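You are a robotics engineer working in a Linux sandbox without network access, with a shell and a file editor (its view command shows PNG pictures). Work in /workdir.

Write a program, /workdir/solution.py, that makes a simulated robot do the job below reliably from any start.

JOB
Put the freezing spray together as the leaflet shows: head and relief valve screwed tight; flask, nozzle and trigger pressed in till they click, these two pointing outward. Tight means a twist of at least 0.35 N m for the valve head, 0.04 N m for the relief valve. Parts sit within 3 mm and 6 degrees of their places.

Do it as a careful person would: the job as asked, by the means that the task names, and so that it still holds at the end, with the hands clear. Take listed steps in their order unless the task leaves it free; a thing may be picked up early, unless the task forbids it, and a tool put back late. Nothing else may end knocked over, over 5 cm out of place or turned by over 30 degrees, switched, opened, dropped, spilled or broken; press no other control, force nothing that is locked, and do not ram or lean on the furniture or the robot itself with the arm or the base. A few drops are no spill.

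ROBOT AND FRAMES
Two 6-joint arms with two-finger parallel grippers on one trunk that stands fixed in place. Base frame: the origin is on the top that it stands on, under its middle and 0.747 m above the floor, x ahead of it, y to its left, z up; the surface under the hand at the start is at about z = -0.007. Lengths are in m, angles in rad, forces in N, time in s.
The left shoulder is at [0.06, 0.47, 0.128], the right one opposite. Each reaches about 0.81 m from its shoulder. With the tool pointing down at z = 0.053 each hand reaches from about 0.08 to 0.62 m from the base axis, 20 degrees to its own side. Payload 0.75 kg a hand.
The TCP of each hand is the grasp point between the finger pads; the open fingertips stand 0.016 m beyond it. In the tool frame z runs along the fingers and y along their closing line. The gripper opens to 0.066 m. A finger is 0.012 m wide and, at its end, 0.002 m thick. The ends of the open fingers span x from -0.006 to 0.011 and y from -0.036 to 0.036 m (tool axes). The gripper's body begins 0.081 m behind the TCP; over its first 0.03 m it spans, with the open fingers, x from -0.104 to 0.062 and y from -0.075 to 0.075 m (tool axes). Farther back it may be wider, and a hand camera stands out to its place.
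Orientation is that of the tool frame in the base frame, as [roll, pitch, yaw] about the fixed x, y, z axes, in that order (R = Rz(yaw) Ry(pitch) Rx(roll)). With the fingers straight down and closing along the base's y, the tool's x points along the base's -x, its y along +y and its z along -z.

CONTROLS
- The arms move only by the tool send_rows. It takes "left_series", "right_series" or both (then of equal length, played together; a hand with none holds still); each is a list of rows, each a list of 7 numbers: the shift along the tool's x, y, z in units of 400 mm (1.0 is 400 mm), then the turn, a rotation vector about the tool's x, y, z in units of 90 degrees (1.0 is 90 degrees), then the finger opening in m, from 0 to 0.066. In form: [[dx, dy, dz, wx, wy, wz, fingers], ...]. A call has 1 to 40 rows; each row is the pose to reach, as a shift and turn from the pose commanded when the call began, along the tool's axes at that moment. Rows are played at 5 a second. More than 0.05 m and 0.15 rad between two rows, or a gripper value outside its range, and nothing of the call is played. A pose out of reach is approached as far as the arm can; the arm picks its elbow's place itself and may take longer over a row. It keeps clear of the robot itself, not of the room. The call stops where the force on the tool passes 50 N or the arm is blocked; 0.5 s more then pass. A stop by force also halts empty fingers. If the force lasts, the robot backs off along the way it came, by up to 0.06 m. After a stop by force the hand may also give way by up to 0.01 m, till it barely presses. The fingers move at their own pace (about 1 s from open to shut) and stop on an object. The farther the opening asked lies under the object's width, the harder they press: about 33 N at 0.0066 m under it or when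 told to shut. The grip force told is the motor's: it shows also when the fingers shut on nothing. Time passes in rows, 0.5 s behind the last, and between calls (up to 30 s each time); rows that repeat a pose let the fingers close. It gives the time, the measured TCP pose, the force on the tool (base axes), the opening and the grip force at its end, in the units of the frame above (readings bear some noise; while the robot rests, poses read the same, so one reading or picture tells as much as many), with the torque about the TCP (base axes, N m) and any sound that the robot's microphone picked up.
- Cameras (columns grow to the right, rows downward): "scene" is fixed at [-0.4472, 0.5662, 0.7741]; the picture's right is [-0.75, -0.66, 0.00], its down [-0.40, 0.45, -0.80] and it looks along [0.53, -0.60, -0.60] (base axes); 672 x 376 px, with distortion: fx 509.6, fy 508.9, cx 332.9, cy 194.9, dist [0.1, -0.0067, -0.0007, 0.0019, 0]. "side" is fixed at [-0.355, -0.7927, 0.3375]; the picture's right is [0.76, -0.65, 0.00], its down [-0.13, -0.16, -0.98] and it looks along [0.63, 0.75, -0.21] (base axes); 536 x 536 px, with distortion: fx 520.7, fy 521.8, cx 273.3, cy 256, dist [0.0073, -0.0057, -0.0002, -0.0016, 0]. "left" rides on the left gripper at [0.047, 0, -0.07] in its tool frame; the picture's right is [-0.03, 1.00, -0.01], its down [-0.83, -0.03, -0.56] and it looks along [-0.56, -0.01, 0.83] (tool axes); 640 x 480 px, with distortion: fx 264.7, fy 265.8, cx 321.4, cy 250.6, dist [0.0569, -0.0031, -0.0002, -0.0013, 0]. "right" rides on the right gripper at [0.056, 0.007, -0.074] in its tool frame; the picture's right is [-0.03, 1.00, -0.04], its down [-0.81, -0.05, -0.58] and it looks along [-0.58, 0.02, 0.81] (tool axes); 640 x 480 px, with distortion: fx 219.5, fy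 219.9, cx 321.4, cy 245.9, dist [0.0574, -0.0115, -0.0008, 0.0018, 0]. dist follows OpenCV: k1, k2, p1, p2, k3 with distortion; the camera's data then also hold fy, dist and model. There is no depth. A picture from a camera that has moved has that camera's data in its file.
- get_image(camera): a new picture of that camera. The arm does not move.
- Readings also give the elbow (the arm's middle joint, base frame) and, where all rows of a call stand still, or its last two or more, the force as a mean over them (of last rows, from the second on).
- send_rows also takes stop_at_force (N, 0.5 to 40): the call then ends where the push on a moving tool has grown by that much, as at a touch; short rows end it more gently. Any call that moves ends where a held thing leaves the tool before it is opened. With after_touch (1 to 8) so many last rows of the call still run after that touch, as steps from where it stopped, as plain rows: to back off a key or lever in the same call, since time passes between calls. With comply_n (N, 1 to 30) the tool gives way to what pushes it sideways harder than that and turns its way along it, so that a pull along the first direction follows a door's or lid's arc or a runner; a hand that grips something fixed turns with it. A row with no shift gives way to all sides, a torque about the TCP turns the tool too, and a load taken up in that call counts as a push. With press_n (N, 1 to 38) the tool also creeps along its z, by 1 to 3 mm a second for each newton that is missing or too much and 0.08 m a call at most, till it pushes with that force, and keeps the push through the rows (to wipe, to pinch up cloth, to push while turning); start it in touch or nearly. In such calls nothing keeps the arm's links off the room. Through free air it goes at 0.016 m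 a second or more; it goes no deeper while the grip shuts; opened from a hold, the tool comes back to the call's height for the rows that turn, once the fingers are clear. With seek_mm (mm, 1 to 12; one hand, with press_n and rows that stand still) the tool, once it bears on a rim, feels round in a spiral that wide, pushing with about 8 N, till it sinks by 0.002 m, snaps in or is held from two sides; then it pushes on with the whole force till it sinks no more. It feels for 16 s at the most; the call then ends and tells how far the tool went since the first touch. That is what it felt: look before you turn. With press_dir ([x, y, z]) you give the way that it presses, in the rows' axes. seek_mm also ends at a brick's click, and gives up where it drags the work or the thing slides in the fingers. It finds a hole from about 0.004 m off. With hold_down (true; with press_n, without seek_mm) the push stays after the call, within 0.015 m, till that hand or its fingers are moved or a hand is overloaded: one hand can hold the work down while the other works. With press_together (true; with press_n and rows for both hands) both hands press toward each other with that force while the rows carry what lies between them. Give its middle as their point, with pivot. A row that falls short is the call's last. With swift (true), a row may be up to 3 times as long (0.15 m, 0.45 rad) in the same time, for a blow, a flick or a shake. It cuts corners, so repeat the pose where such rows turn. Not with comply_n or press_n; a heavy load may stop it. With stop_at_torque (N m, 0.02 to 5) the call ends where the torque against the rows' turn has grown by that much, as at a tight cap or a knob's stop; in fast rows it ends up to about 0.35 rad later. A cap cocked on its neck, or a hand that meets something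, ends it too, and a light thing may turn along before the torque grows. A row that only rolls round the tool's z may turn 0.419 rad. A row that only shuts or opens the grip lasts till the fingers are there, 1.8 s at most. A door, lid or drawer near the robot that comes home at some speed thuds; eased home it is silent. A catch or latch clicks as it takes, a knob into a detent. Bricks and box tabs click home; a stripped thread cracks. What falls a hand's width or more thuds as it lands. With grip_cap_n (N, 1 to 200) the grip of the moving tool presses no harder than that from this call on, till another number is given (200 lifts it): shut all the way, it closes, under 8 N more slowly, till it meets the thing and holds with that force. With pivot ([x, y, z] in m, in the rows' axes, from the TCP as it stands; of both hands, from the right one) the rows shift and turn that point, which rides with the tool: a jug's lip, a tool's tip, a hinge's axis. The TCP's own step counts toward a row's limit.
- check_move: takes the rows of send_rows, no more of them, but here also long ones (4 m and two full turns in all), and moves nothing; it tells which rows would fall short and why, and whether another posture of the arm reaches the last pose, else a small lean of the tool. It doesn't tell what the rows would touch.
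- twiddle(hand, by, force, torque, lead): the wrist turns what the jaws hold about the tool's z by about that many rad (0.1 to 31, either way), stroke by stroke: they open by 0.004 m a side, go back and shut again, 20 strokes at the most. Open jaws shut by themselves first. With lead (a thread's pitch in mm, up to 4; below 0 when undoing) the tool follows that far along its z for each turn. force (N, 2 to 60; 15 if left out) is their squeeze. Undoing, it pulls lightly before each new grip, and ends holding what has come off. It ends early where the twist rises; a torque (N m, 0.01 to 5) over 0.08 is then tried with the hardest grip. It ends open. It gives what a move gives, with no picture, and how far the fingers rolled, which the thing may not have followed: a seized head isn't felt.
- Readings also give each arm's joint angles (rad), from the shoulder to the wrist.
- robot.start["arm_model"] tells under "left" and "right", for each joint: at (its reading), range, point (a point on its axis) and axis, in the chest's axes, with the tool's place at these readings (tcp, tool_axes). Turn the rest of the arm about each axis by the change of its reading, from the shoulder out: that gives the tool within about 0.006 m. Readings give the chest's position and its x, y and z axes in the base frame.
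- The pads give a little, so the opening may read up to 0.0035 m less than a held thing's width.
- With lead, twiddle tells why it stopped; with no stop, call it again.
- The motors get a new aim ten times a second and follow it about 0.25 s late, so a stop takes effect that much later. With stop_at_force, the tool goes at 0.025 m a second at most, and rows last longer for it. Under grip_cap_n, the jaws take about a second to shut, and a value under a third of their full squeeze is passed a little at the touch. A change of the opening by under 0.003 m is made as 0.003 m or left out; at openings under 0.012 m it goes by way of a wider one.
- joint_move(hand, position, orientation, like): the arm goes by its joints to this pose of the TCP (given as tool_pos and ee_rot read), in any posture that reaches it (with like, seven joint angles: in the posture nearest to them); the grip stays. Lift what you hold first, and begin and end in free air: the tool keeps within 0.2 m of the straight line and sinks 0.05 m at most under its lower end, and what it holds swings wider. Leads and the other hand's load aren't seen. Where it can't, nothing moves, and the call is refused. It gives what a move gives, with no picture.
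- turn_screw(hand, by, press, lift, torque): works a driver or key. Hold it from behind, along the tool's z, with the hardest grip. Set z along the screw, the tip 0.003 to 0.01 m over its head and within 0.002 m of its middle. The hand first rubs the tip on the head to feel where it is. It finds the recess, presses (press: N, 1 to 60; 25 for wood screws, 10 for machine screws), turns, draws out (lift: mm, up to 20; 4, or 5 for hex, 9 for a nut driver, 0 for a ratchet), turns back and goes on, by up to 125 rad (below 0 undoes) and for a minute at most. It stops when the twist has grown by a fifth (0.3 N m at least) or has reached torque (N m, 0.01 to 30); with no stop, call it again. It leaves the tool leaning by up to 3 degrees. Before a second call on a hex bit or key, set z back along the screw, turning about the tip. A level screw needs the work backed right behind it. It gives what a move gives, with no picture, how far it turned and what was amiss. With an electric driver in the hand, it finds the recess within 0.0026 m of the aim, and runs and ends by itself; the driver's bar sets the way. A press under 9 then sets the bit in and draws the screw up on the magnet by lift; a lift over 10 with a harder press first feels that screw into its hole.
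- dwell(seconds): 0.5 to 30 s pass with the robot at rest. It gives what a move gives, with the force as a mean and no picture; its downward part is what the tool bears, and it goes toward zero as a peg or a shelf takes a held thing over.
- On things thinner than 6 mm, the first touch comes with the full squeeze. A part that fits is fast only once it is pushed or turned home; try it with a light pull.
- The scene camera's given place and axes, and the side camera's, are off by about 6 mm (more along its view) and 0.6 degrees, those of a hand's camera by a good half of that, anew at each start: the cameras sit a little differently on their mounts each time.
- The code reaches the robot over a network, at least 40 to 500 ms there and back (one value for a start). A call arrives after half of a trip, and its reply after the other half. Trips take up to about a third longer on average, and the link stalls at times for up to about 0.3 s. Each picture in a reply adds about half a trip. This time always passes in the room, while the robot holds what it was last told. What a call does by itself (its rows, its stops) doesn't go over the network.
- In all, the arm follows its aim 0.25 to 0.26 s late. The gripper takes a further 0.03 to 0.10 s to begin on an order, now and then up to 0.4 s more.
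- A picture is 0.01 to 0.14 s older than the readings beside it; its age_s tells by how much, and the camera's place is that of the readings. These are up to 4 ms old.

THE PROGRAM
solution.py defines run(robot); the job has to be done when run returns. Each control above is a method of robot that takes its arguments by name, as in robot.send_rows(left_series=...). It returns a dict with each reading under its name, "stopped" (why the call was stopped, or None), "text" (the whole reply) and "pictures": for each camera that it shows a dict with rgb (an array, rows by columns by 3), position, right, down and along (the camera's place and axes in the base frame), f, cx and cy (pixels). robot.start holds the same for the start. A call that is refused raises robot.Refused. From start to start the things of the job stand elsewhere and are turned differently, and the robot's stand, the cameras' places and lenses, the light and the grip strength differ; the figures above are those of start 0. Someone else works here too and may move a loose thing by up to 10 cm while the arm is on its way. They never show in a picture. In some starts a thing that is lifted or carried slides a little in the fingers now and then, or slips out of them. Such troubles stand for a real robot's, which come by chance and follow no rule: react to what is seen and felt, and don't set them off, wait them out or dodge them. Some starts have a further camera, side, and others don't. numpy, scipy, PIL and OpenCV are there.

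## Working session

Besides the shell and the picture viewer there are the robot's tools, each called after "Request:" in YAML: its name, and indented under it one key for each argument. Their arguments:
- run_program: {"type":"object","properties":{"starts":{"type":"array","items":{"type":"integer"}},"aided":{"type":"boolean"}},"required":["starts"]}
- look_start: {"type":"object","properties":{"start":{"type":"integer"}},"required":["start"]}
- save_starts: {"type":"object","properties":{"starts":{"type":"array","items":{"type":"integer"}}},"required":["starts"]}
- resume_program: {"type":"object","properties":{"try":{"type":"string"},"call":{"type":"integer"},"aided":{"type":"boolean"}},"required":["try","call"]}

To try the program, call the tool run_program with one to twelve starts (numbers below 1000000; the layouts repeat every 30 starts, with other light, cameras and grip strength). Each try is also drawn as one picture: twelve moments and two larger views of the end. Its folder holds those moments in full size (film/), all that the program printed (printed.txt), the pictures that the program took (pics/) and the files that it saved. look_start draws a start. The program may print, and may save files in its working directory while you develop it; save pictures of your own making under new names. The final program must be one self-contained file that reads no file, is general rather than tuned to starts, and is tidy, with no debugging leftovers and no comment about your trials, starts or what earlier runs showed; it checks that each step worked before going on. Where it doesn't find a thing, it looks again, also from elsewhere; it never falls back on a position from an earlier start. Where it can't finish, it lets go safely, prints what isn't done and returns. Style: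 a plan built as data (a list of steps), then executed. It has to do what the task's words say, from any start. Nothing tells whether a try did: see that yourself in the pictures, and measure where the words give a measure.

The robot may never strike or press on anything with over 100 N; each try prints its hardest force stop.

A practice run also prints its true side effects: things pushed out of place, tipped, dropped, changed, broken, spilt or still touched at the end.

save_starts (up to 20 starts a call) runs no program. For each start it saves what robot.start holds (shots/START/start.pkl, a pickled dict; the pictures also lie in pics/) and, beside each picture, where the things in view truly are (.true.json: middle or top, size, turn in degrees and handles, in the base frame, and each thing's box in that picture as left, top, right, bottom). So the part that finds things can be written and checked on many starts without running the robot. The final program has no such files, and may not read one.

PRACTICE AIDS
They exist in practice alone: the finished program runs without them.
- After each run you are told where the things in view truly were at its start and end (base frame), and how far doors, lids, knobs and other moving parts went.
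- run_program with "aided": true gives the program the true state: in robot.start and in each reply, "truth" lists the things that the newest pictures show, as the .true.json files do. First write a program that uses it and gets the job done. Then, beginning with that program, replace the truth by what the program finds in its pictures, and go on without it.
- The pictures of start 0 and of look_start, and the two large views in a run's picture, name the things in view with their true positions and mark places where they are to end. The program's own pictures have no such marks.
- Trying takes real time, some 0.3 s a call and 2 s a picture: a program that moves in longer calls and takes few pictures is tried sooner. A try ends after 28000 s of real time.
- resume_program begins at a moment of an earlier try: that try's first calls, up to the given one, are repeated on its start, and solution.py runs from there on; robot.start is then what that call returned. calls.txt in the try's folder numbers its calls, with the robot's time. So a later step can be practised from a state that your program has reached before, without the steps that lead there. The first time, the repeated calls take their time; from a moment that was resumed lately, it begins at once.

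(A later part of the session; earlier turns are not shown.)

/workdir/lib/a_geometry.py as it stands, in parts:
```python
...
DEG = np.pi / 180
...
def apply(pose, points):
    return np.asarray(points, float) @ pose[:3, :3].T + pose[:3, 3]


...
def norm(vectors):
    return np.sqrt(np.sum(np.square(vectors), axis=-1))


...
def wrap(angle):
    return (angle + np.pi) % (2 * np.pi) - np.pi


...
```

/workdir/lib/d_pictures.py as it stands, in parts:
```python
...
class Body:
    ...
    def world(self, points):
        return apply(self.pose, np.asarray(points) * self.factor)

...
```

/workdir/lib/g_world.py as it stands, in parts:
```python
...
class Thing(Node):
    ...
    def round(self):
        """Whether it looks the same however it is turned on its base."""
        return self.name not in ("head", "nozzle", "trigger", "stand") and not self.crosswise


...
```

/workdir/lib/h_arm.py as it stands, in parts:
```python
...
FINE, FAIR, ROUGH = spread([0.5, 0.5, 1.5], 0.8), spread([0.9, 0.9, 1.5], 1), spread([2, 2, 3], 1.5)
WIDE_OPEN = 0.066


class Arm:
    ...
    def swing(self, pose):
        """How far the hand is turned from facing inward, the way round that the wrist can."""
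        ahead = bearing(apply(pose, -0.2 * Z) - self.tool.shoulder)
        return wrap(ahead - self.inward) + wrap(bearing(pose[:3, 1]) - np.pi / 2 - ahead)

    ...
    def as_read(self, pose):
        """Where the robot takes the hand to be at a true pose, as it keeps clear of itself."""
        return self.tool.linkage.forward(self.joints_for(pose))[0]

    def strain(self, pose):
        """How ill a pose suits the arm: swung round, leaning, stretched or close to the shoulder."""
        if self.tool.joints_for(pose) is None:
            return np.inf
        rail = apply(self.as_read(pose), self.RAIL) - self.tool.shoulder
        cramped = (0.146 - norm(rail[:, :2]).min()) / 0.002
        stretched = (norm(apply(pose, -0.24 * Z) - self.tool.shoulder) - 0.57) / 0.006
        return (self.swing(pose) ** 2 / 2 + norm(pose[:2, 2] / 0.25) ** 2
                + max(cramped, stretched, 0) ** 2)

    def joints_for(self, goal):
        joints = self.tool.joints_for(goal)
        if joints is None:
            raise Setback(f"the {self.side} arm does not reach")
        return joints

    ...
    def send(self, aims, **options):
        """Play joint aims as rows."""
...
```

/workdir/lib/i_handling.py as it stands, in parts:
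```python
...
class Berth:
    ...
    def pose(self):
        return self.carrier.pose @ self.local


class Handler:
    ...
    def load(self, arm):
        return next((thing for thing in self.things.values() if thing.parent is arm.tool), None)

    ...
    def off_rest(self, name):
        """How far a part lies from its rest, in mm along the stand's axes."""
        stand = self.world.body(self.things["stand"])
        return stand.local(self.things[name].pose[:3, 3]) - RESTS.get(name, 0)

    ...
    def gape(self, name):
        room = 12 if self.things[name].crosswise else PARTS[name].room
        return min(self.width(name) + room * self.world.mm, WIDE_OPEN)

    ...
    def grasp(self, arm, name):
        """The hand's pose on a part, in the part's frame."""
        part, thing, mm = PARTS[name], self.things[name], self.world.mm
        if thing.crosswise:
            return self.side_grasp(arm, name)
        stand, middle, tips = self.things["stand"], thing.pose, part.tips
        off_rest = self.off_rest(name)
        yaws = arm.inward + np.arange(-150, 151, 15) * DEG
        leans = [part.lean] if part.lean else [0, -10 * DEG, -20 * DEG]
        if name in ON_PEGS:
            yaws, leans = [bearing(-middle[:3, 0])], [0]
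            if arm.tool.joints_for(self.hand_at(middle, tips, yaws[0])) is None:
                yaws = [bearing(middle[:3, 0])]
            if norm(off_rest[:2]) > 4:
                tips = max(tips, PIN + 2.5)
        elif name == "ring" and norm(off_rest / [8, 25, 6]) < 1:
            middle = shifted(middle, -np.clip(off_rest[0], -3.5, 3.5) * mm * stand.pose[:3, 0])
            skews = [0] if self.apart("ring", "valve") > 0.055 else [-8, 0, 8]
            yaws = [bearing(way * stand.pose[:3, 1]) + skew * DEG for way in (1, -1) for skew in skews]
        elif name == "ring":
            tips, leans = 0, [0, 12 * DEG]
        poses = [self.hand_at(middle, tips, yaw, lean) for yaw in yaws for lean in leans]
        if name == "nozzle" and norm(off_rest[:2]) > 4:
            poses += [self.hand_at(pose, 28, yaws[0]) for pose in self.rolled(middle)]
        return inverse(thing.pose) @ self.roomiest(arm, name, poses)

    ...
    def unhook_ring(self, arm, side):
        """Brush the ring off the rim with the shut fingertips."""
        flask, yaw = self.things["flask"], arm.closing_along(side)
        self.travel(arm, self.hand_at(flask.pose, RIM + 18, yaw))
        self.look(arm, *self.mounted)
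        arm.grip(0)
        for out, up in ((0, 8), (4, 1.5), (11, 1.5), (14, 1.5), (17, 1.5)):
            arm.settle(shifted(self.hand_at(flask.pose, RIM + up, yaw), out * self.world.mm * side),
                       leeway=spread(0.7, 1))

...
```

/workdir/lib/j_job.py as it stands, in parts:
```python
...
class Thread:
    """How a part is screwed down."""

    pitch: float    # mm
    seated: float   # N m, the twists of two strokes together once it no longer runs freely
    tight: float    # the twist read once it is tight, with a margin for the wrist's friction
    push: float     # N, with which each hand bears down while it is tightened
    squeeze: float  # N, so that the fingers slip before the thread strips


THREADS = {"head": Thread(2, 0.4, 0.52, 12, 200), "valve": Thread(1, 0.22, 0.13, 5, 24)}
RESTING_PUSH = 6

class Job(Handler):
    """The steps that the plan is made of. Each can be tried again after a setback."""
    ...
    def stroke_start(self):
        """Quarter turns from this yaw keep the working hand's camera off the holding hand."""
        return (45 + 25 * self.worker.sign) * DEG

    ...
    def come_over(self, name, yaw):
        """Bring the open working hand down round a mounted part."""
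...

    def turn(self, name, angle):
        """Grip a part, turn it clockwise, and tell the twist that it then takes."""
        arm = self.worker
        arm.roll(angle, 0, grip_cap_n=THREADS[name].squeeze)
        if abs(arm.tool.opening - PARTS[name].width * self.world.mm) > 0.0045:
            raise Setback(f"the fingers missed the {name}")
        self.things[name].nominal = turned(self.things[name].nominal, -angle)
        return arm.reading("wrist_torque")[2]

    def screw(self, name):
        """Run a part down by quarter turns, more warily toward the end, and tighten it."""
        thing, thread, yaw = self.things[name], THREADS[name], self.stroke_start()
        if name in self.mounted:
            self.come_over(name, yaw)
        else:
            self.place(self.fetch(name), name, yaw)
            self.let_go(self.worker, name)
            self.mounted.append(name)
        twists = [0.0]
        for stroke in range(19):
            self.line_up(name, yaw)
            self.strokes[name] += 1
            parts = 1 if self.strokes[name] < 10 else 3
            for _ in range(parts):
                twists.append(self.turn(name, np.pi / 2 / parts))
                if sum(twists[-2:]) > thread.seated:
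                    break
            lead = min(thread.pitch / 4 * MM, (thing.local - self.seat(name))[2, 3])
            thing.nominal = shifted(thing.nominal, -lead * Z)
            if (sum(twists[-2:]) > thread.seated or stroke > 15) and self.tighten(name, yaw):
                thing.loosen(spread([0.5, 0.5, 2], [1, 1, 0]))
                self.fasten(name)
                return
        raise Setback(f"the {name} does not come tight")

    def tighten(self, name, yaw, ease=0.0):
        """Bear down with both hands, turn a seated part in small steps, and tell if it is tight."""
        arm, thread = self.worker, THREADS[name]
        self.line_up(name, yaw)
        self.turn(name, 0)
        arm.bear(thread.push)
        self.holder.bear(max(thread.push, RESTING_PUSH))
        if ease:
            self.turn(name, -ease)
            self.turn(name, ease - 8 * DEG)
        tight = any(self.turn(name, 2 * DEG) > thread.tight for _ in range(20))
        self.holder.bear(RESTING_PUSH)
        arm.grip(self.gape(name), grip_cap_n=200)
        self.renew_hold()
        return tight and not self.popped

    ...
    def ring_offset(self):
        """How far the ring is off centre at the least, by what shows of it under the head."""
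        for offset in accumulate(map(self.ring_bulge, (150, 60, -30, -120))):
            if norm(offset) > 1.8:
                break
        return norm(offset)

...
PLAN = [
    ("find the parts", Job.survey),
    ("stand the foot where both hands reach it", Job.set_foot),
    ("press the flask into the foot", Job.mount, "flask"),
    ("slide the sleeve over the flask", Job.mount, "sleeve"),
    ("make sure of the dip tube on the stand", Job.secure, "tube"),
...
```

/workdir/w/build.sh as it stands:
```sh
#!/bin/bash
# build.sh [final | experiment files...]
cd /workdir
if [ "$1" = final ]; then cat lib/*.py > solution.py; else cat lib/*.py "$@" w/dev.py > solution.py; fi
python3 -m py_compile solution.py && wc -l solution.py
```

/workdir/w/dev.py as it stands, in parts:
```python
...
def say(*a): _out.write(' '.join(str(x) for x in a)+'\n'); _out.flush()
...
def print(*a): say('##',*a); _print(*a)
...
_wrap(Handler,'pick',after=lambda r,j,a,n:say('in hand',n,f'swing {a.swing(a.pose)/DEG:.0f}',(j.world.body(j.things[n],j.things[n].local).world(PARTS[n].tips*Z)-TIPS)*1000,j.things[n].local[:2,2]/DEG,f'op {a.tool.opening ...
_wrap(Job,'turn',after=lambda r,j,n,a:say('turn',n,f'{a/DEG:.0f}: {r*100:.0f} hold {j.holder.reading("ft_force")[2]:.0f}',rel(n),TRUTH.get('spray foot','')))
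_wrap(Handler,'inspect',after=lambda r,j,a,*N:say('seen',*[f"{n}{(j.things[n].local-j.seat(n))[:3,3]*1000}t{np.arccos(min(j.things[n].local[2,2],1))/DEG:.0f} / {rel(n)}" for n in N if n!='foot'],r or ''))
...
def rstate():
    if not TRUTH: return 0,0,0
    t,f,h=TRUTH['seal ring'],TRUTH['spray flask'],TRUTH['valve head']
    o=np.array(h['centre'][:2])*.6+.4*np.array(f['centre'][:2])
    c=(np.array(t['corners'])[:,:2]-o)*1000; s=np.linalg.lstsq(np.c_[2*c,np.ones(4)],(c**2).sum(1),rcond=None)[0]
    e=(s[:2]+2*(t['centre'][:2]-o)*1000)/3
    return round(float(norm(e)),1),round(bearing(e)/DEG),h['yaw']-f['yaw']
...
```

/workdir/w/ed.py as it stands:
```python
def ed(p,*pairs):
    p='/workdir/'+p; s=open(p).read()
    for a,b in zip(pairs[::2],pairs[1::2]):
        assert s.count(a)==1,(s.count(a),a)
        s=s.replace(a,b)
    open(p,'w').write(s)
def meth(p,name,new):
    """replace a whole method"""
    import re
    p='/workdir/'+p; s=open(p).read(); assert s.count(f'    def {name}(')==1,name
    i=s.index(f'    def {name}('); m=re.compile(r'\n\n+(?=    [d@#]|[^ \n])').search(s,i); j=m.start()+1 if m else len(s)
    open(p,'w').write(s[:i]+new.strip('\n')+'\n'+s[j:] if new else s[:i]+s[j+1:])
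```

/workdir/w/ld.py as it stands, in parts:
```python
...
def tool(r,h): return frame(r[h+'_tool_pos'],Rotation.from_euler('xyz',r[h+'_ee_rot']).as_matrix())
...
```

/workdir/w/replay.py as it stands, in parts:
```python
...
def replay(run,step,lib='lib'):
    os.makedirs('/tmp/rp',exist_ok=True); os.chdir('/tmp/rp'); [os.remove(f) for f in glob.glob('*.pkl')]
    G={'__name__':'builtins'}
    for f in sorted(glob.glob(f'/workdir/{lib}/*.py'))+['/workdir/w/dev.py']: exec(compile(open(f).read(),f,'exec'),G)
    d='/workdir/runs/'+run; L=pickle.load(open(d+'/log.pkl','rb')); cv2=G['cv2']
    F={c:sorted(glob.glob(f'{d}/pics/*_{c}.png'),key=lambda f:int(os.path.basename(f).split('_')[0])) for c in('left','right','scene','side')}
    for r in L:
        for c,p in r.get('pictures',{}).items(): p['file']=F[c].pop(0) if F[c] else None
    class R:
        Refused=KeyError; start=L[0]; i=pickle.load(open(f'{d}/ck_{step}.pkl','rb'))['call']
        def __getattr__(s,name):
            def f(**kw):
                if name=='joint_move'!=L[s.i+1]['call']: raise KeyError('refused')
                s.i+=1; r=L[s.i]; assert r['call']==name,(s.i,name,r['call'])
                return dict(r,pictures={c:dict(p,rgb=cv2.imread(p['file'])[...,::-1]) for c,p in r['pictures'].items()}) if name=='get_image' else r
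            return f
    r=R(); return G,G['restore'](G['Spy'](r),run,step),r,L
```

```bash
cd /workdir && ls runs | tail -12; for d in runs/093*; do echo -n "$d: "; awk '/^== 11/{f=1} /^== 12/{f=0} /^== 13/{f=0} f&&/^turn head/{printf "%s%s ", $3,$4}' $d/log.txt | cut -c1-260; echo; done; cat w/rt2.py; cat w/rb.py; cat w/rs.py; cat w/rm.py
```

```text
092_start238
092_start239
093_start212
093_start239
093_start240
093_start241
093_start245
093_start247
093_start248
093_start251
093_start256
093_start260
runs/093_start212: 
runs/093_start239: 90:5 90:4 90:6 90:7 90:9 90:6 90:5 90:7 90:8 30:5 30:11 30:11 30:9 30:11 30:13 30:20 30:16 30:13 30:25 30:35 0:-3 2:32 2:61 

runs/093_start240: 90:8 90:4 90:12 90:7 90:11 90:11 90:10 90:4 90:12 30:9 30:5 30:17 30:7 30:7 30:14 30:14 30:7 30:14 30:8 30:3 30:9 30:15 30:8 30:16 30:36 0:1 2:27 2:29 2:38 2:35 2:34 2:33 2:54 

runs/093_start241: 90:3 90:5 90:6 90:3 90:5 90:1 90:0 90:0 90:1 30:6 30:7 30:3 30:17 30:28 0:2 2:23 2:25 2:27 2:21 2:26 2:25 2:39 2:72 

runs/093_start245: 90:12 90:9 90:8 90:3 90:6 90:5 90:3 90:7 90:7 30:0 30:8 30:4 30:9 30:4 30:8 30:22 30:38 0:-3 2:48 2:59 

runs/093_start247: 90:6 90:8 90:6 90:5 90:7 90:3 90:5 90:9 90:8 30:9 30:11 30:4 30:15 30:21 30:44 0:1 2:45 2:77 

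runs/093_start248: 90:7 90:9 90:7 90:10 90:6 90:5 90:9 90:10 90:4 30:11 30:3 30:5 30:8 30:3 30:9 30:10 30:5 30:9 30:7 30:10 30:33 0:2 2:13 2:16 2:20 2:18 2:21 2:24 2:24 2:22 2:31 2:29 2:36 2:53 

runs/093_start251: 90:9 90:3 90:6 90:3 90:6 90:1 90:8 90:5 90:4 30:7 30:6 30:7 30:4 30:6 30:4 30:10 30:4 30:2 30:5 30:7 30:10 30:25 30:29 0:5 2:20 2:12 2:17 2:16 2:22 2:26 2:30 2:42 2:51 2:66 

runs/093_start256: 90:8 90:10 90:9 90:5 90:11 90:9 90:7 90:12 90:9 30:8 30:9 30:8 30:9 30:9 30:10 30:19 30:28 0:3 2:16 2:16 2:20 2:21 2:24 2:27 2:39 2:39 2:55 

runs/093_start260: 90:5 90:9 90:9 90:8 90:6 90:8 90:1 90:6 90:4 30:2 30:13 30:14 30:18 30:7 30:6 30:5 30:21 30:0 30:33 30:28 0:3 2:32 2:36 2:17 2:20 2:33 2:43 2:50 2:60 

# ring offset (complex, in the flask's frame) through each re-tightening
import glob,re,sys,pickle,numpy as np
def off(T):
    t,f,h=T['seal ring'],T['spray flask'],T['valve head']
    o=np.array(h['centre'][:2])*.6+.4*np.array(f['centre'][:2])
    c=(np.array(t['corners'])[:,:2]-o)*1000; s=np.linalg.lstsq(np.c_[2*c,np.ones(4)],(c**2).sum(1),rcond=None)[0]
    return complex(*((s[:2]+2*(t['centre'][:2]-o)*1000)/3))*np.exp(-1j*np.radians(f['yaw']))
def rounds(p):
    t=open(p+'/log.txt').read(); L=pickle.load(open(p+'/log.pkl','rb')); T={}; S=[]
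    for x in L: T.update({k['name']:k for k in x.get('truth',[])}); S.append(dict(T))
    R=[]; n=0
    for l in t.split('\n'):
        m=re.match(r'  (\d+) t',l)
        if m: n=int(m[1])
        m=re.match(r'turn head (\S+): (\S+)',l)
        if m:
            if m[1]=='0': R.append([])
            if R: R[-1].append((int(m[1]),int(m[2]),off(S[n]),S[n]['valve head']['yaw']-S[n]['spray flask']['yaw'],S[n]))
    return R
F=lambda z:f'{abs(z)*10:.0f}@{np.degrees(np.angle(z))/10:.0f}'
if __name__=='__main__':
  for p in sorted(sum([glob.glob(f'runs/{a}*') for a in sys.argv[1:]],[])):
    for r in rounds(p):
        if len(r)>3 and r[1][0]<0: print(p[-3:],*[f"{(x[3]-r[-1][3]+180)%360-180:.0f}:{F(x[2])}" for x in r[:3]],'->',F(np.mean([x[2] for x in r[3:]])),'n',len(r)-3,'T',r[1][1],r[2][1])
    print(r[-1][4]['seal ring'],r[-1][4]['spray flask']['centre'])
# gather the ring views: picture, camera, head pose, truth
import glob,re,sys,pickle,os,numpy as np,cv2
G={'__name__':'builtins'}
for f in sorted(glob.glob('/workdir/lib/*.py')): exec(compile(open(f).read(),f,'exec'),G)
def views(p):
    t=open(p+'/log.txt').read(); L=pickle.load(open(p+'/log.pkl','rb')); FI=pickle.load(open(p+'/fits.pkl','rb'))
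    F={c:sorted(glob.glob(f'{p}/pics/*_{c}.png'),key=lambda f:int(os.path.basename(f).split('_')[0])) for c in('left','right','scene','side')}; T={}; S=[]
    for r in L:
        T.update({k['name']:k for k in r.get('truth',[])}); S.append(dict(T))
        for c,q in r.get('pictures',{}).items(): q['file']=F[c].pop(0) if F[c] else None
    out=[]; rnd=0; n=None
    for l in t.split('\n'):
        m=re.match(r'    fit (\d+)\w head',l)
        if m: n=int(m[1])
        if l.startswith('turn head 0'): rnd+=1
        m=re.match(r'bulge (\S+) \((\S+), (\S+),',l)
        if m:
            f=next(f for f in FI if f['n']==n and f['bodies'][0][0]=='head')
            out.append(dict(run=p[-3:],rnd=rnd,fit=f,pic=L[n]['pictures'][f['side']],bulge=float(m[1]),off=float(m[2]),dir=float(m[3]),truth=S[n]))
    return out
if __name__=='__main__':
    V=sum([views(p) for p in sorted(sum([glob.glob(f'/workdir/runs/{a}*') for a in sys.argv[1:]],[])) if 'bulge' in open(p+'/log.txt').read() and '238' not in p],[])
    pickle.dump(V,open('/workdir/w/ringviews.pkl','wb')); print(len(V))
import sys; sys.path.insert(0,'/workdir/w')
from rb import *; globals().update({k:v for k,v in G.items() if not k.startswith('__')})
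import rt
V=pickle.load(open('/workdir/w/ringviews.pkl','rb')); RAD=np.arange(19,34,.25); ANG=np.arange(-76,77,2)
R={}
for v in V:
    f=v['fit']; P=Picture(dict(v['pic'],rgb=cv2.imread(v['pic']['file'])[...,::-1]),f['cast']); _,H,k=f['bodies'][0]; k=k*MM if k>.1 else k
    az=bearing(f['camera'][:3,3]-H[:3,3]); v['az']=az; v['k']=k
    band=np.array([[rot((az+a*DEG)*Z)@[r,0,-3]*k+H[:3,3] for r in RAD] for a in ANG]); v['strip']=remap(P.rgb,P.project(apply(inverse(f['camera']),band)))
    v['cam']=(f['camera'][:3,3]-H[:3,3])/k; del v['fit']
    p=os.path.dirname(os.path.dirname(v['pic']['file']))
    if p not in R: R[p]=rt.rounds(p)
    r=R[p][v['rnd']-1]; v['true']=np.mean([x[2] for x in r if x[0]==2][-4:]+[x[2] for x in r if x[0]==99][:2])
pickle.dump(V,open('/workdir/w/ringstrips.pkl','wb'))
S=sorted([v for v in V if abs(wrap(v['az']-v['dir']*DEG))<35*DEG and (v['run']!='234' or v['rnd']<3)],key=lambda v:v['true']); print(len(S)); S=[S[int(i)] for i in np.linspace(0,len(S)*.85,40)]
T=[]
for v in S:
    im=cv2.resize((255*(v['strip'].transpose(1,0,2)[...,::-1].clip(0,255)/255)**.7).astype(np.uint8),(256,90)); cv2.putText(im,f"{v['run']} {v['true']:.1f} b{v['bulge']}",(2,14),0,.45,(0,255,255),1); T.append(im)
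cv2.imwrite('/workdir/w/a.png',np.vstack([np.hstack(T[i:i+5]) for i in range(0,40,5)]))
import pickle,numpy as np,cv2
V=pickle.load(open('/workdir/w/ringstrips.pkl','rb')); REF=pickle.load(open('/workdir/w/ringref.pkl','rb')); RAD=np.arange(19,34,.25); ANG=np.radians(np.arange(-76,77,2))
R={}
for v in V:
    if v['run']!='234' or v['rnd']<4: R.setdefault((v['run'],v['rnd']),[]).append(v)
w=np.array([.85,-1,.15])
def thick(v):
    s=cv2.blur(v['strip']@w,(1,3)); return (np.clip(s/(REF[v['run']]@w)-.1,0,.9)/.9)[:,(RAD>=22)&(RAD<32)].sum(1)*.25
def rvis(v):
    c=v['cam']; return 25.5-4.3*(np.hypot(*c[:2])*np.cos(ANG)-25.5)/c[2]
if __name__=='__main__':
    K=sorted(R,key=lambda k:R[k][0]['true']); K=[k for k in K if R[k][0]['true']<3.45]; print(len(K)); T=[]
    for k in K:
        im=np.full((90,240,3),255,np.uint8); d=np.radians(R[k][0]['dir'])
        for y in range(24,31): cv2.line(im,(0,int(90-(y-23.5)*14)),(240,int(90-(y-23.5)*14)),(220,220,220))
        for v in R[k]:
            a=(v['az']+ANG-d+np.pi)%(2*np.pi)/(2*np.pi)*240; m=abs(ANG)<1.1
            for x,r0,t in zip(a[m],rvis(v)[m],thick(v)[m]): cv2.line(im,(int(x),int(90-(r0-23.5)*14)),(int(x),int(90-(r0+t-23.5)*14)),(0,80,220),2 if t>.15 else 1)
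        cv2.putText(im,f"{k[0]} {v['true']:.1f} b{sum(v['bulge'] for v in R[k]):.1f}",(2,12),0,.45,(0,0,0),1); im[:,0]=0; T.append(im)
    while len(T)%7: T.append(0*T[0])
    cv2.imwrite('/workdir/w/a.png',np.vstack([np.hstack(T[i:i+7]) for i in range(0,len(T),7)]))
```

```bash
cd /workdir && export OMP_NUM_THREADS=1 OPENBLAS_NUM_THREADS=1 && ls -la w/ring*.pkl && cat w/rref.py | head -30 && python - <<'E'
import pickle
V=pickle.load(open('w/ringstrips.pkl','rb')); print(sorted({v['run'] for v in V}),len(V))
print(pickle.load(open('w/ringref.pkl','rb')).keys())
E
```

```text
-rw-r--r-- 1 agent agent     1178 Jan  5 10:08 w/ringref.pkl
-rw-r--r-- 1 agent agent 13142663 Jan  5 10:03 w/ringstrips.pkl
-rw-r--r-- 1 agent agent  1172164 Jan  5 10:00 w/ringviews.pkl
# the ring's colour while it lies open on the shoulder, per run
import sys; sys.path.insert(0,'/workdir/w')
from rb import *; globals().update({k:v for k,v in G.items() if not k.startswith('__')})
REF={}
for p in sorted(sum([glob.glob(f'/workdir/runs/{a}*') for a in sys.argv[1:]],[])):
    t=open(p+'/log.txt').read()
    if 'bulge' not in t: continue
    L=pickle.load(open(p+'/log.pkl','rb')); FI=pickle.load(open(p+'/fits.pkl','rb'))
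    F={c:sorted(glob.glob(f'{p}/pics/*_{c}.png'),key=lambda f:int(os.path.basename(f).split('_')[0])) for c in('left','right','scene','side')}
    for r in L:
        for c,q in r.get('pictures',{}).items(): q['file']=F[c].pop(0) if F[c] else None
    n=int(re.findall(r'    fit (\d+)\w ring',t[:t.index('seen tube')])[-1])
    f=next(f for f in FI if f['n']==n and f['bodies'][0][0]=='ring'); q=L[n]['pictures'][f['side']]
    P=Picture(dict(q,rgb=cv2.imread(q['file'])[...,::-1]),f['cast']); _,H,k=f['bodies'][0]; k=k*MM if k>.1 else k
    c=remap(P.rgb,P.project(apply(inverse(f['camera'])@H,(20.4*AROUND+4.5*Z)*k))); o=likeness('orange',c)
    REF[p[-3:]]=np.median(c[o>.5],0); print(p[-3:],REF[p[-3:]].round(),(o>.5).mean().round(2),(REF[p[-3:]]@[.8,-1,.2]).round())
pickle.dump(REF,open('/workdir/w/ringref.pkl','wb'))
['160', '161', '164', '166', '173', '176', '187', '191', '196', '197', '201', '202', '205', '207', '213', '214', '216', '219', '229', '234', '239'] 227
dict_keys(['160', '161', '164', '166', '173', '176', '187', '191', '196', '197', '201', '202', '205', '207', '213', '214', '216', '219', '229', '234', '238', '239'])
```

```bash
cd /workdir && export OMP_NUM_THREADS=1 OPENBLAS_NUM_THREADS=1 && cp w/ringstrips.pkl w/ringstrips_old.pkl && cp w/ringref.pkl w/ringref_old.pkl && cat w/rt.py && grep -h '^offset' runs/093*/log.txt | awk '{printf "%s:%s ",$2,$3}' && cp w/ringviews.pkl w/ringviews_old.pkl && python w/rb.py 093 && python w/rs.py && python w/rref.py 093 && cp w/ringstrips.pkl w/ringstrips_093.pkl && cp w/ringref.pkl w/ringref_093.pkl
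```

```text
# ring offset through each re-tightening
import glob,re,sys,pickle,numpy as np
def off(T):
    t,f,h=T['seal ring'],T['spray flask'],T['valve head']
    o=np.array(h['centre'][:2])*.6+.4*np.array(f['centre'][:2])
    c=(np.array(t['corners'])[:,:2]-o)*1000; s=np.linalg.lstsq(np.c_[2*c,np.ones(4)],(c**2).sum(1),rcond=None)[0]
    return np.linalg.norm((s[:2]+2*(t['centre'][:2]-o)*1000)/3)
def rounds(p):
    t=open(p+'/log.txt').read(); L=pickle.load(open(p+'/log.pkl','rb')); T={}; S=[]
    for x in L: T.update({k['name']:k for k in x.get('truth',[])}); S.append(dict(T))
    c0=int(re.search(r'^  (\d+) t',t,re.M)[1])-1; R=[]; n=0
    for l in t.split('\n'):
        m=re.match(r'  (\d+) t',l)
        if m: n=int(m[1])-c0
        m=re.match(r'turn head (\S+): (\S+)',l)
        if m:
            if m[1]=='0': R.append([])
            if R: R[-1].append((int(m[1]),int(m[2]),off(S[n]),S[n]['valve head']['yaw']-S[n]['spray flask']['yaw']))
        m=re.match(r'bulge (\S+) \((\S+),',l)
        if m and R: R[-1].append((99,float(m[1]),float(m[2]),0))
    return R
if __name__=='__main__':
  for p in sorted(sum([glob.glob(f'runs/{a}*') for a in sys.argv[1:]],[])):
    for r in rounds(p)[:4]:
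        e=[x for x in r if x[0]==99]; r=[x for x in r if x[0]!=99][:12]
        if e: print(p[-3:],*[f"{'E' if x[0]<0 else ''}{(x[3]-r[-1][3]+180)%360-180:.0f}:{x[2]*10:.0f}" for x in r],'->',f'{np.mean([x[2] for x in e])*10:.0f}')
2.04:(3.3, 2.48:(4.1, 1.91:(2.6, 1.89:(3.0, 1.59:(1.7, 1.90:(2.8, 1.95:(1.9, 2.43:(2.1, 2.18:(2.1, 1.59:(2.2, 0.40:(1.3, 1.39:(2.8, 1.17:(3.2, 1.45:(2.1, 2.61:(3.7, 2.72:(4.0, 1.34:(2.1, 1.13:(3.1, 1.51:(3.1, 1.27:(2.2, 1.93:(3.0, 2.39:(4.6, 2.39:(3.7, 1.33:(2.3, 2.82:(3.6, 1.50:(2.2, 1.70:(2.2, 1.40:(2.6, 1.94:(4.0, 1.95:(4.6, 1.98:(4.4, 1.96:(4.2, 2.54:(4.3, 2.63:(4.2, 2.64:(4.3, 2.65:(4.3, 2.75:(4.3, 2.72:(4.4, 2.73:(4.4, 3.05:(3.2, 2.06:(3.1, 1.34:(2.4, 1.81:(3.1, 1.41:(2.3, 2.46:(2.7, 1.86:(2.6, 2.28:(2.7, 2.04:(2.6, 0.34:(1.0, 3.03:(4.1, 2.37:(3.2, 2.06:(2.3, 0.98:(2.2, 1.92:(4.3, 2.42:(3.5, 1.88:(2.7, 0.63:(1.9, 1.37:(2.6, 1.87:(2.4, 0.38:(2.1, 196
43
239 [114.  70.  37.] 0.64 28.0
240 [120.  62.  25.] 0.8 39.0
241 [120.  68.  32.] 0.62 34.0
245 [135.  86.  43.] 0.77 30.0
247 [171.  91.  33.] 0.71 52.0
248 [101.  55.   4.] 0.88 26.0
251 [100.  58.  22.] 0.84 26.0
256 [120.  72.   8.] 0.71 26.0
260 [110.  67.  33.] 0.72 27.0
```

```bash
cd /workdir && export OMP_NUM_THREADS=1 OPENBLAS_NUM_THREADS=1 && grep -n "^ORANGE" lib/*.py; cat > w/rfit.py <<'E'
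import pickle,numpy as np,cv2
RAD=np.arange(19,34,.25); ANG=np.radians(np.arange(-76,77,2)); w=np.array([.85,-1,.15]); R={}
ramp=lambda x,a,b:np.clip((x-a)/(b-a),0,1)
for tag in('old','093'):
    V=pickle.load(open(f'/workdir/w/ringstrips_{tag}.pkl','rb')); REF=pickle.load(open(f'/workdir/w/ringref_{tag}.pkl','rb'))
    for v in V:
        if v['run']=='234' and v['rnd']>3: continue
        s=cv2.blur(v['strip']@w,(1,3)); v['w']=ramp(s/(REF[v['run']]@w),.1,1)[:,(RAD>=22)&(RAD<31)].sum(1)*.25
        R.setdefault((tag,v['run'],v['rnd']),[]).append(v)
m=abs(ANG)<np.radians(45)
def parts(vs,lo=.1,hi=.5):
    a=sum((ramp(v['w'],lo,hi)*np.exp(1j*(v['az']+ANG)))[m].sum() for v in vs)/90; b=sum((v['w']*np.exp(1j*(v['az']+ANG)))[m].sum() for v in vs)/90
    return a,b
if __name__=='__main__':
    K=sorted(R,key=lambda k:R[k][0]['true']); K=[k for k in K if len(R[k])==4 or k[0]=='old' and len(R[k])>=3]
    for k in K:
        a,b=parts(R[k]); print(k[0][0],k[1],k[2],len(R[k]),f"{R[k][0]['true']:.1f} a{abs(a):.2f} b{abs(b):.2f} e{abs(2.5*a+b):.2f} pk{max(np.convolve(v['w'],np.ones(7)/7,'same')[m].max() for v in R[k]):.1f}",end=' | ')
    t=np.array([R[k][0]['true'] for k in K]); print()
    for lo,hi in((.1,.5),(.05,.3),(.2,.8),(.1,1)):
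      for B in(0,.3,.6,1,2,100):
        e=np.array([abs(2.5*parts(R[k],lo,hi)[0]+B*parts(R[k],lo,hi)[1]) for k in K]); s=(t>1.9)&(t<3.8); p=np.polyfit(e[s],t[s],1); thr=e[t>2.95].min()
        print(lo,hi,B,p.round(2),f'rms {np.std(np.polyval(p,e[s])-t[s]):.2f} thr {thr:.2f} accept {(e[t<=2.95]<thr).mean():.2f}')
E
python w/rfit.py
```

```text
lib/d_pictures.py:5:ORANGE = np.array([0.85, -1, 0.15])  # weighs a colour's channels so that grey and blue give little
o 187 19 3 0.7 a0.09 b0.04 e0.26 pk1.7 | o 166 4 3 1.0 a0.00 b0.00 e0.00 pk0.0 | o 207 14 3 1.3 a0.15 b0.10 e0.48 pk0.9 | o 201 5 3 1.4 a0.03 b0.05 e0.04 pk1.5 | 0 239 16 4 1.4 a0.08 b0.19 e0.37 pk1.6 | o 164 5 3 1.4 a0.17 b0.11 e0.54 pk0.7 | o 202 7 3 1.5 a0.30 b0.42 e1.19 pk1.9 | 0 248 14 4 1.6 a0.10 b0.13 e0.38 pk1.8 | o 191 1 3 1.6 a0.25 b0.33 e0.96 pk1.7 | o 196 5 3 1.6 a0.23 b0.21 e0.79 pk1.1 | o 173 2 3 1.8 a0.26 b0.19 e0.85 pk0.9 | o 205 4 3 1.8 a0.16 b0.09 e0.49 pk0.4 | 0 260 8 4 1.8 a0.15 b0.09 e0.47 pk0.4 | o 160 5 3 1.8 a0.25 b0.36 e0.97 pk2.1 | o 219 6 3 1.9 a0.21 b0.21 e0.74 pk1.3 | o 213 2 3 1.9 a0.28 b0.27 e0.97 pk1.3 | o 239 12 3 1.9 a0.42 b0.28 e1.32 pk1.2 | 0 256 9 4 2.0 a0.24 b0.15 e0.74 pk0.7 | o 176 2 3 2.0 a0.11 b0.09 e0.37 pk1.0 | 0 241 1 4 2.0 a0.38 b0.60 e1.55 pk2.3 | o 161 3 3 2.1 a0.29 b0.20 e0.91 pk0.9 | 0 239 11 4 2.1 a0.46 b0.59 e1.72 pk2.0 | o 207 7 3 2.1 a0.26 b0.23 e0.88 pk1.1 | o 191 6 3 2.2 a0.10 b0.07 e0.32 pk0.8 | 0 247 8 4 2.2 a0.45 b0.66 e1.77 pk2.0 | o 229 3 3 2.2 a0.31 b0.21 e0.97 pk0.8 | 0 248 9 4 2.3 a0.36 b0.69 e1.59 pk2.7 | 0 245 7 4 2.3 a0.32 b0.44 e1.23 pk1.9 | 0 247 9 4 2.4 a0.31 b0.64 e1.43 pk2.9 | o 216 2 3 2.4 a0.19 b0.31 e0.79 pk2.2 | 0 239 15 4 2.4 a0.34 b0.63 e1.48 pk2.8 | 0 241 9 4 2.4 a0.45 b0.33 e1.46 pk0.9 | 0 251 10 4 2.5 a0.30 b0.38 e1.11 pk1.8 | 0 247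 7 4 2.5 a0.44 b0.55 e1.65 pk1.7 | 0 239 10 4 2.5 a0.45 b0.33 e1.46 pk0.9 | o 197 3 3 2.5 a0.45 b0.67 e1.79 pk1.8 | o 214 3 3 2.6 a0.49 b0.45 e1.67 pk1.2 | 0 260 1 4 2.7 a0.31 b0.68 e1.46 pk3.1 | 0 239 9 4 2.8 a0.46 b0.64 e1.79 pk1.9 | 0 240 1 4 2.9 a0.34 b0.58 e1.42 pk2.3 | 0 248 7 4 2.9 a0.35 b0.61 e1.48 pk2.7 | 0 245 11 4 3.0 a0.40 b0.39 e1.39 pk1.4 | 0 239 8 4 3.0 a0.52 b0.51 e1.80 pk1.4 | o 207 8 3 3.0 a0.39 b0.53 e1.49 pk2.2 | 0 248 8 4 3.0 a0.48 b0.83 e2.03 pk2.6 | 0 241 10 4 3.1 a0.33 b0.46 e1.27 pk2.0 | 0 248 1 4 3.1 a0.59 b0.81 e2.28 pk1.9 | 0 245 1 4 3.1 a0.44 b0.51 e1.61 pk1.7 | o 187 1 3 3.2 a0.37 b1.74 e2.66 pk6.0 | 0 240 7 4 3.2 a0.35 b0.42 e1.29 pk1.7 | o 207 6 3 3.2 a0.24 b0.32 e0.93 pk2.0 | o 207 4 3 3.2 a0.38 b0.40 e1.35 pk1.2 | 0 247 1 4 3.6 a0.49 b1.35 e2.55 pk4.2 | o 239 1 3 3.8 a0.43 b0.44 e1.53 pk1.3 | 0 245 10 4 3.9 a0.59 b1.08 e2.53 pk2.8 | 0 239 7 4 4.1 a0.53 b0.92 e2.25 pk2.5 | 0 256 1 4 4.5 a0.50 b0.70 e1.95 pk1.9 | 
0.1 0.5 0 [0.68 1.99] rms 0.40 thr 0.61 accept 0.37
0.1 0.5 0.3 [0.67 1.89] rms 0.39 thr 0.71 accept 0.37
0.1 0.5 0.6 [0.59 1.89] rms 0.38 thr 0.80 accept 0.41
0.1 0.5 1 [0.48 1.92] rms 0.37 thr 0.93 accept 0.44
0.1 0.5 2 [0.31 2.01] rms 0.37 thr 1.25 accept 0.49
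0.1 0.5 100 [0.01 2.22] rms 0.38 thr 32.44 accept 0.51
0.05 0.3 0 [0.57 2.06] rms 0.42 thr 0.64 accept 0.34
0.05 0.3 0.3 [0.62 1.92] rms 0.40 thr 0.73 accept 0.34
0.05 0.3 0.6 [0.57 1.89] rms 0.39 thr 0.83 accept 0.37
0.05 0.3 1 [0.47 1.91] rms 0.38 thr 0.96 accept 0.41
0.05 0.3 2 [0.31 2.  ] rms 0.37 thr 1.27 accept 0.46
0.05 0.3 100 [0.01 2.22] rms 0.38 thr 32.47 accept 0.51
0.2 0.8 0 [0.85 1.91] rms 0.38 thr 0.57 accept 0.46
0.2 0.8 0.3 [0.74 1.88] rms 0.37 thr 0.67 accept 0.49
0.2 0.8 0.6 [0.62 1.91] rms 0.36 thr 0.76 accept 0.49
0.2 0.8 1 [0.49 1.95] rms 0.36 thr 0.89 accept 0.49
0.2 0.8 2 [0.31 2.04] rms 0.36 thr 1.21 accept 0.49
0.2 0.8 100 [0.01 2.22] rms 0.38 thr 32.40 accept 0.51
0.1 1 0 [0.9 1.9] rms 0.37 thr 0.55 accept 0.49
0.1 1 0.3 [0.76 1.89] rms 0.36 thr 0.65 accept 0.49
0.1 1 0.6 [0.62 1.92] rms 0.36 thr 0.74 accept 0.49
0.1 1 1 [0.49 1.97] rms 0.36 thr 0.87 accept 0.49
0.1 1 2 [0.31 2.05] rms 0.36 thr 1.19 accept 0.49
0.1 1 100 [0.01 2.22] rms 0.38 thr 32.39 accept 0.51
```

```bash
cd /workdir && export OMP_NUM_THREADS=1 OPENBLAS_NUM_THREADS=1 && cat w/ed.py && grep -n "def joints_for" -A22 lib/e_belief.py && grep -n "class Linkage" -A50 lib/a_geometry.py && cat w/dry2.py | head -70
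```

```text
def ed(p,*pairs):
    p='/workdir/'+p; s=open(p).read()
    for a,b in zip(pairs[::2],pairs[1::2]):
        assert s.count(a)==1,(s.count(a),a)
        s=s.replace(a,b)
    open(p,'w').write(s)
def meth(p,name,new):
    """replace a whole method"""
    import re
    p='/workdir/'+p; s=open(p).read(); assert s.count(f'    def {name}(')==1,name
    i=s.index(f'    def {name}('); m=re.compile(r'\n\n+(?=    [d@#]|[^ \n])').search(s,i); j=m.start()+1 if m else len(s)
    open(p,'w').write(s[:i]+new.strip('\n')+'\n'+s[j:] if new else s[:i]+s[j+1:])
162:    def joints_for(self, goal):
163-        """The joint readings at which the hand truly is at the goal; None if out of reach."""
164-        goal = nudged(inverse(self.parent.pose) @ goal, -self.belief.mean[self.slots])
165-        ahead = bearing(goal[:3, 3] - 0.2 * goal[:3, 2])
166-        sense, tilt = self.linkage.axes[0, 2], np.arctan2(norm(goal[:2, 2]), -goal[2, 2])
167-        turn = pointing(ahead, tilt).T @ goal[:3, :3]
168-        roll = np.arctan2(turn[1, 0] - turn[0, 1], turn[0, 0] + turn[1, 1])
169-        guess = np.array([sense * ahead, 0, 1.6 + 0.7 * tilt, 0, 1.5 - 1.7 * tilt, sense * roll])
170-        joints = self.linkage.solve(shifted(goal, self.shoulder) @ inverse(self.rounding), guess)
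171-        if joints is None:
172-            return None
173-        errors = self.error_model(self.linkage.forward(joints)[1])
174-        return joints - errors @ self.belief.mean[self.errors]
175-
176-    def body(self, pose=None, opening=None):
177-        opening = self.opening if opening is None else opening
178-        return Body(gripper_shape(round(opening / MM, 1)), self.pose if pose is None else pose)
```

```bash
cd /workdir && export OMP_NUM_THREADS=1 OPENBLAS_NUM_THREADS=1 && python - <<'E'
import sys; sys.path.insert(0,'w')
from ed import *
meth('lib/h_arm.py','strain','''
    def strain(self, pose):
        """How ill a pose suits the arm: swung round, leaning, stretched or cramped."""
        joints = self.tool.joints_for(pose)
        if joints is None:
            return np.inf
        rail = apply(self.as_read(pose), self.RAIL) - self.tool.shoulder
        cramped = (0.146 - norm(rail[:, :2]).min()) / 0.002
        stretched = (norm(apply(pose, -0.24 * Z) - self.tool.shoulder) - 0.57) / 0.006
        straight_wrist = (0.45 - abs(joints[4])) / 0.06
        return (self.swing(pose) ** 2 / 2 + norm(pose[:2, 2] / 0.25) ** 2
                + max(cramped, stretched, straight_wrist, 0) ** 2)
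''')
meth('lib/h_arm.py','roll','''
    def roll(self, angle, opening, step=BRISK, **options):
        """Set the fingers, then turn the last joint alone, clockwise as seen from the wrist."""
        lead = [self.aim] * (0 if opening == self.fingers else 2)
        sense = np.sign(self.tool.jacobian[3:, 5] @ self.pose[:3, 2]) * np.eye(6)[5]
        shares = np.linspace(0, angle, int(abs(angle) / step) + 2)[1:]
        self.fingers = opening
        self.send(lead + [self.aim + sense * share for share in (*shares, angle)], **options)
''')
ed('lib/h_arm.py','WIDE_OPEN = 0.066\n','WIDE_OPEN = 0.066\nBRISK = 19 * DEG  # of roll in one row\n')
ed('lib/i_handling.py','''        if name == "nozzle" and norm(off_rest[:2]) > 4:
''','''        if name == "nozzle" and thing.parent is self.world.table and norm(off_rest[:2]) > 4:
''','((0, 8), (4, 1.5), (11, 1.5), (14, 1.5), (17, 1.5))','((-10, 8), *product((-8, 0, 5, 11, 14, 17), [1.5]))',
'"""Brush the ring off the rim with the shut fingertips."""','"""Brush the ring across the mouth and off the rim with the shut fingertips."""')
ed('lib/j_job.py','''    squeeze: float  # N, so that the fingers slip before the thread strips
''','''    squeeze: float  # N, so that the fingers slip before the thread strips
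    pace: float     # the turn in one row toward the end; a brisk head drags the seal ring out
''','''THREADS = {"head": Thread(2, 0.4, 0.52, 12, 200), "valve": Thread(1, 0.22, 0.13, 5, 24)}
''','''THREADS = {"head": Thread(2, 0.4, 0.52, 12, 200, 0.9 * DEG),
           "valve": Thread(1, 0.22, 0.13, 5, 24, BRISK)}
''','def turn(self, name, angle):','def turn(self, name, angle, pace=BRISK):',
'arm.roll(angle, 0, grip_cap_n','arm.roll(angle, 0, pace, grip_cap_n',
'parts = 1 if self.strokes[name] < 10 else 3','parts, pace = (1, BRISK) if self.strokes[name] < 10 else (3, thread.pace)',
'np.pi / 2 / parts))','np.pi / 2 / parts, pace))',
'ease - 8 * DEG)','ease - 8 * DEG, thread.pace)')
ed('w/dev.py',"after=lambda r,j,n,a:say('turn'","after=lambda r,j,n,a,*p:say('turn'")
E
cat w/dry2.py; sed -n 1,30p lib/a_geometry.py; grep -n "ring" -i lib/c_shapes.py; grep -n "^RIM" lib/*.py; awk '/^== 7/{f=1} f' runs/093_start212/log.txt | grep -v "^  " | head -40
```

```text
# walk through code paths with a kinematic stand-in, to catch slips of the pen
import sys; sys.path.insert(0,'/workdir/w')
import dry as D, traceback, pickle, numpy as np
def job(step,run='092_start213'):
    j=D.dry(run,step); st=j.robot.start
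    for a in j.arms: a.view=(lambda a:lambda:D.View(j.world.cameras[a.side],j.reply,st['pictures'][a.side]))(a)
    j.world.observe=lambda *a:.4; j.ring_tint=28
    return j
def t(label,j,cur,f):
    j.cur=cur
    try: r=f(); print(label,'ok',j.n,r)
    except Exception as e: print(label,type(e).__name__,j.n,[f'{f.name}:{f.lineno}' for f in traceback.extract_tb(e.__traceback__) if f.name!='f'][1:],e)
if __name__=='__main__':
    j=job(7); t('ring',j,'ring',j.lay_ring); t('unhook',j,'ring',lambda:j.unhook_ring(j.worker,D.X))
    j=job(12); j.renew_hold=lambda:0; t('seat',j,'head',j.seat_ring); j.come_over('head',0); j.popped=True; t('pop',j,'head',lambda:j.line_up('head',0))
    j=job(2); j.set_on('flask',2); t('flask',j,'flask',lambda:j.mount('flask'))
    j=job(15); t('pick',j,'trigger',lambda:j.take('trigger')); t('trig',j,'trigger',lambda:j.mount('trigger'))
    j=job(18); t('finish',j,'head',j.finish)
    j.listen('pop'); print(j.popped,j.clicked); j.listen('snap'); print(j.popped,j.clicked); j.listen('snap'); print(j.popped,j.clicked)
import re
from contextlib import suppress
from dataclasses import dataclass, replace
from functools import cached_property, lru_cache
from itertools import accumulate, cycle, product

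import cv2
import numpy as np
from scipy.spatial import ConvexHull
from scipy.spatial.transform import Rotation
from scipy.special import ndtri
from scipy.stats import qmc

MM = 0.001
DEG = np.pi / 180
X, Y, Z = np.eye(3)


# ---------------------------------------------------------------- geometry

def rot(vector):
    return cv2.Rodrigues(np.asarray(vector, float))[0]


def rotvec(matrix):
    return Rotation.from_matrix(matrix).as_rotvec()


def frame(position=(0, 0, 0), rotation=None):
    pose = np.eye(4)
7:RESTS = {"ring": (-74.7, -31, 15.9), "valve": (-5, -35, 8), "tube": (-50.3, 40, 11.85),
28:    "ring": Shape(
55:OVAL_RINGS = [Shape(*SHAPES["ring"].solids, stretch=(1 + 0.8 * share, 1 - share, 1))
== 7 lay_ring call 138 real 454 k 0.963
in hand ring swing -99 [ 1.5 -0.3  4.4] [-43.7   0.7] op -3.6
seen ring[-0.4  7.5 12.1]t45 / ring[ 7.6 -5.2 26.6]y133t0 
seen ring[-0.   8.6 11.5]t46 / ring[ 7.6 -6.6 26.6]y133t0 
seen ring[ 1.2  7.9 10.1]t47 / ring[ 6.8 -7.3 26.6]y133t0 
seen ring[ 1.1  9.1 11.5]t47 / ring[ 7.5 -8.  26.6]y133t0 
true
## Setback (lay the seal ring round the neck): the ring hangs on the neck
== None recover call 293 real 750 k 0.962
== 7 lay_ring call 296 real 754 k 0.962
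seen ring[ 1.3  8.9 11.8]t46 / ring[ 6.8 -8.7 27.6]y133t0 
seen ring[ 1.3  9.  10.9]t50 / ring[ 6.8 -8.7 27.6]y133t0 
seen ring[ 1.5  9.8 11.1]t52 / ring[  6.7 -10.1  26.6]y133t0 
seen ring[ 2.  10.6 10.4]t54 / ring[  6.7 -11.6  26.6]y133t0 
true
## Setback (lay the seal ring round the neck): the ring hangs on the neck
== None recover call 379 real 892 k 0.962
== 7 lay_ring call 382 real 896 k 0.962
seen ring[-0.5  3.1 25. ]t55 / ring[  6.7 -11.6  26.6]y133t0 
seen ring[ 1.9 10.9 10.5]t55 / ring[  6.7 -11.6  26.6]y133t0 
seen ring[ 2.  10.9 10. ]t55 / ring[  6.7 -11.6  25.6]y133t0 
seen ring[ 2.2 11.1 10. ]t55 / ring[  6.7 -11.6  25.6]y133t0 
true
## Setback (lay the seal ring round the neck): the ring hangs on the neck
== None recover call 489 real 1014 k 0.962
== 7 lay_ring call 492 real 1017 k 0.962
seen ring[ 2.  11.2 10.1]t56 / ring[  7.4 -12.3  25.6]y133t0 
seen ring[ 1.1 10.   9.2]t50 / ring[  7.4 -12.3  25.6]y133t0 
seen ring[ 0.  0. -0.]t0 / ring[  7.4 -12.3  25.6]y133t0 {'ring'}
seen ring[ 0.  0. -0.]t0 / ring[ 10.7 -15.   23.6]y138t0 {'ring'}
true
## Setback (lay the seal ring round the neck): the ring hangs on the neck
== None recover call 616 real 1213 k 0.963
== 7 lay_ring call 619 real 1219 k 0.963
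seen ring[ 0.  0. -0.]t0 / ring[  32.8  -57.8 -104.4]y138t0 {'ring'}
search ring 1 False [142.4 -12.8 104.1] -105 <ring [0.072, 0.012, 0.003] yNone tNone z0.008>
true
## Setback (lay the seal ring round the neck): the ring is not where it was
== None recover call 627 real 1229 k 0.963
search ring 1 False [  0.   0. 101.] 166 <ring [0.072, 0.012, 0.003] yNone tNone z0.008>
```

```bash
cd /workdir && export OMP_NUM_THREADS=1 OPENBLAS_NUM_THREADS=1 && grep -h "^== " runs/093_start240/log.txt runs/093_start256/log.txt | awk '{printf "%s:%s ",$2,$(NF-2)} END{print ""}'; cat > w/x8.py <<'E'

CAP=4000
def redraws(j):
    """dev only: ring offsets after re-tightening at various paces"""
    global THREADS
    rng=np.random.default_rng(int(abs(j.robot.start['left_tool_pos'][0])*1e7)); j.ring_offset(); j.come_over('head',j.stroke_start()-55*DEG); e=55
    for p in np.r_[rng.permutation([.5,2.5]),rng.permutation([.5,2.5]),rng.permutation([.5,2.5])]:
        THREADS['head']=replace(THREADS['head'],pace=p*DEG)
        j.worker.roll(wrap(j.worker.inward+j.worker.swing(j.worker.pose)-j.stroke_start()+e*DEG),j.gape('head'))
        ok=j.tighten('head',j.stroke_start()-e*DEG,e*DEG); say('redraw',p,ok,rstate())
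    j.ring_offset()
PLAN[[i for i,s in enumerate(PLAN) if s[1] is Job.seat_ring][0]:]=[('redraws',redraws)]
E
w/build.sh w/x8.py && python w/dry2.py && mkdir -p old/v094 && cp lib/*.py old/v094/
```

```text
0:0 1:292 2:308 None:325 2:331 3:402 4:472 5:472 6:472 7:472 8:532 9:590 10:651 11:668 12:1228 13:2343 14:2417 15:2932 16:3054 17:3215 18:3461 19:3556 0:0 1:281 2:338 3:399 4:477 5:477 6:477 7:550 8:613 9:669 10:737 11:756 12:1198 13:1918 14:2302 15:2825 16:2982 17:3120 18:3258 19:3334 
2494 solution.py
ring ok 29 None
unhook ok 82 None
seat Setback 228 ['seat_ring:330', 'screw:281'] the head does not come tight
caught flask False
pop ok 249 None
flask Setback 29 ['<lambda>:16', 'mount:119'] the flask has not gone home
pick ok 19 <Arm object at 0x7f489232c2d0>
trig Setback 103 ['<lambda>:17', 'mount:119'] the trigger has not gone home
finish Setback 18 ['finish:383'] not seen in place: ring
True True
False True
False True
```

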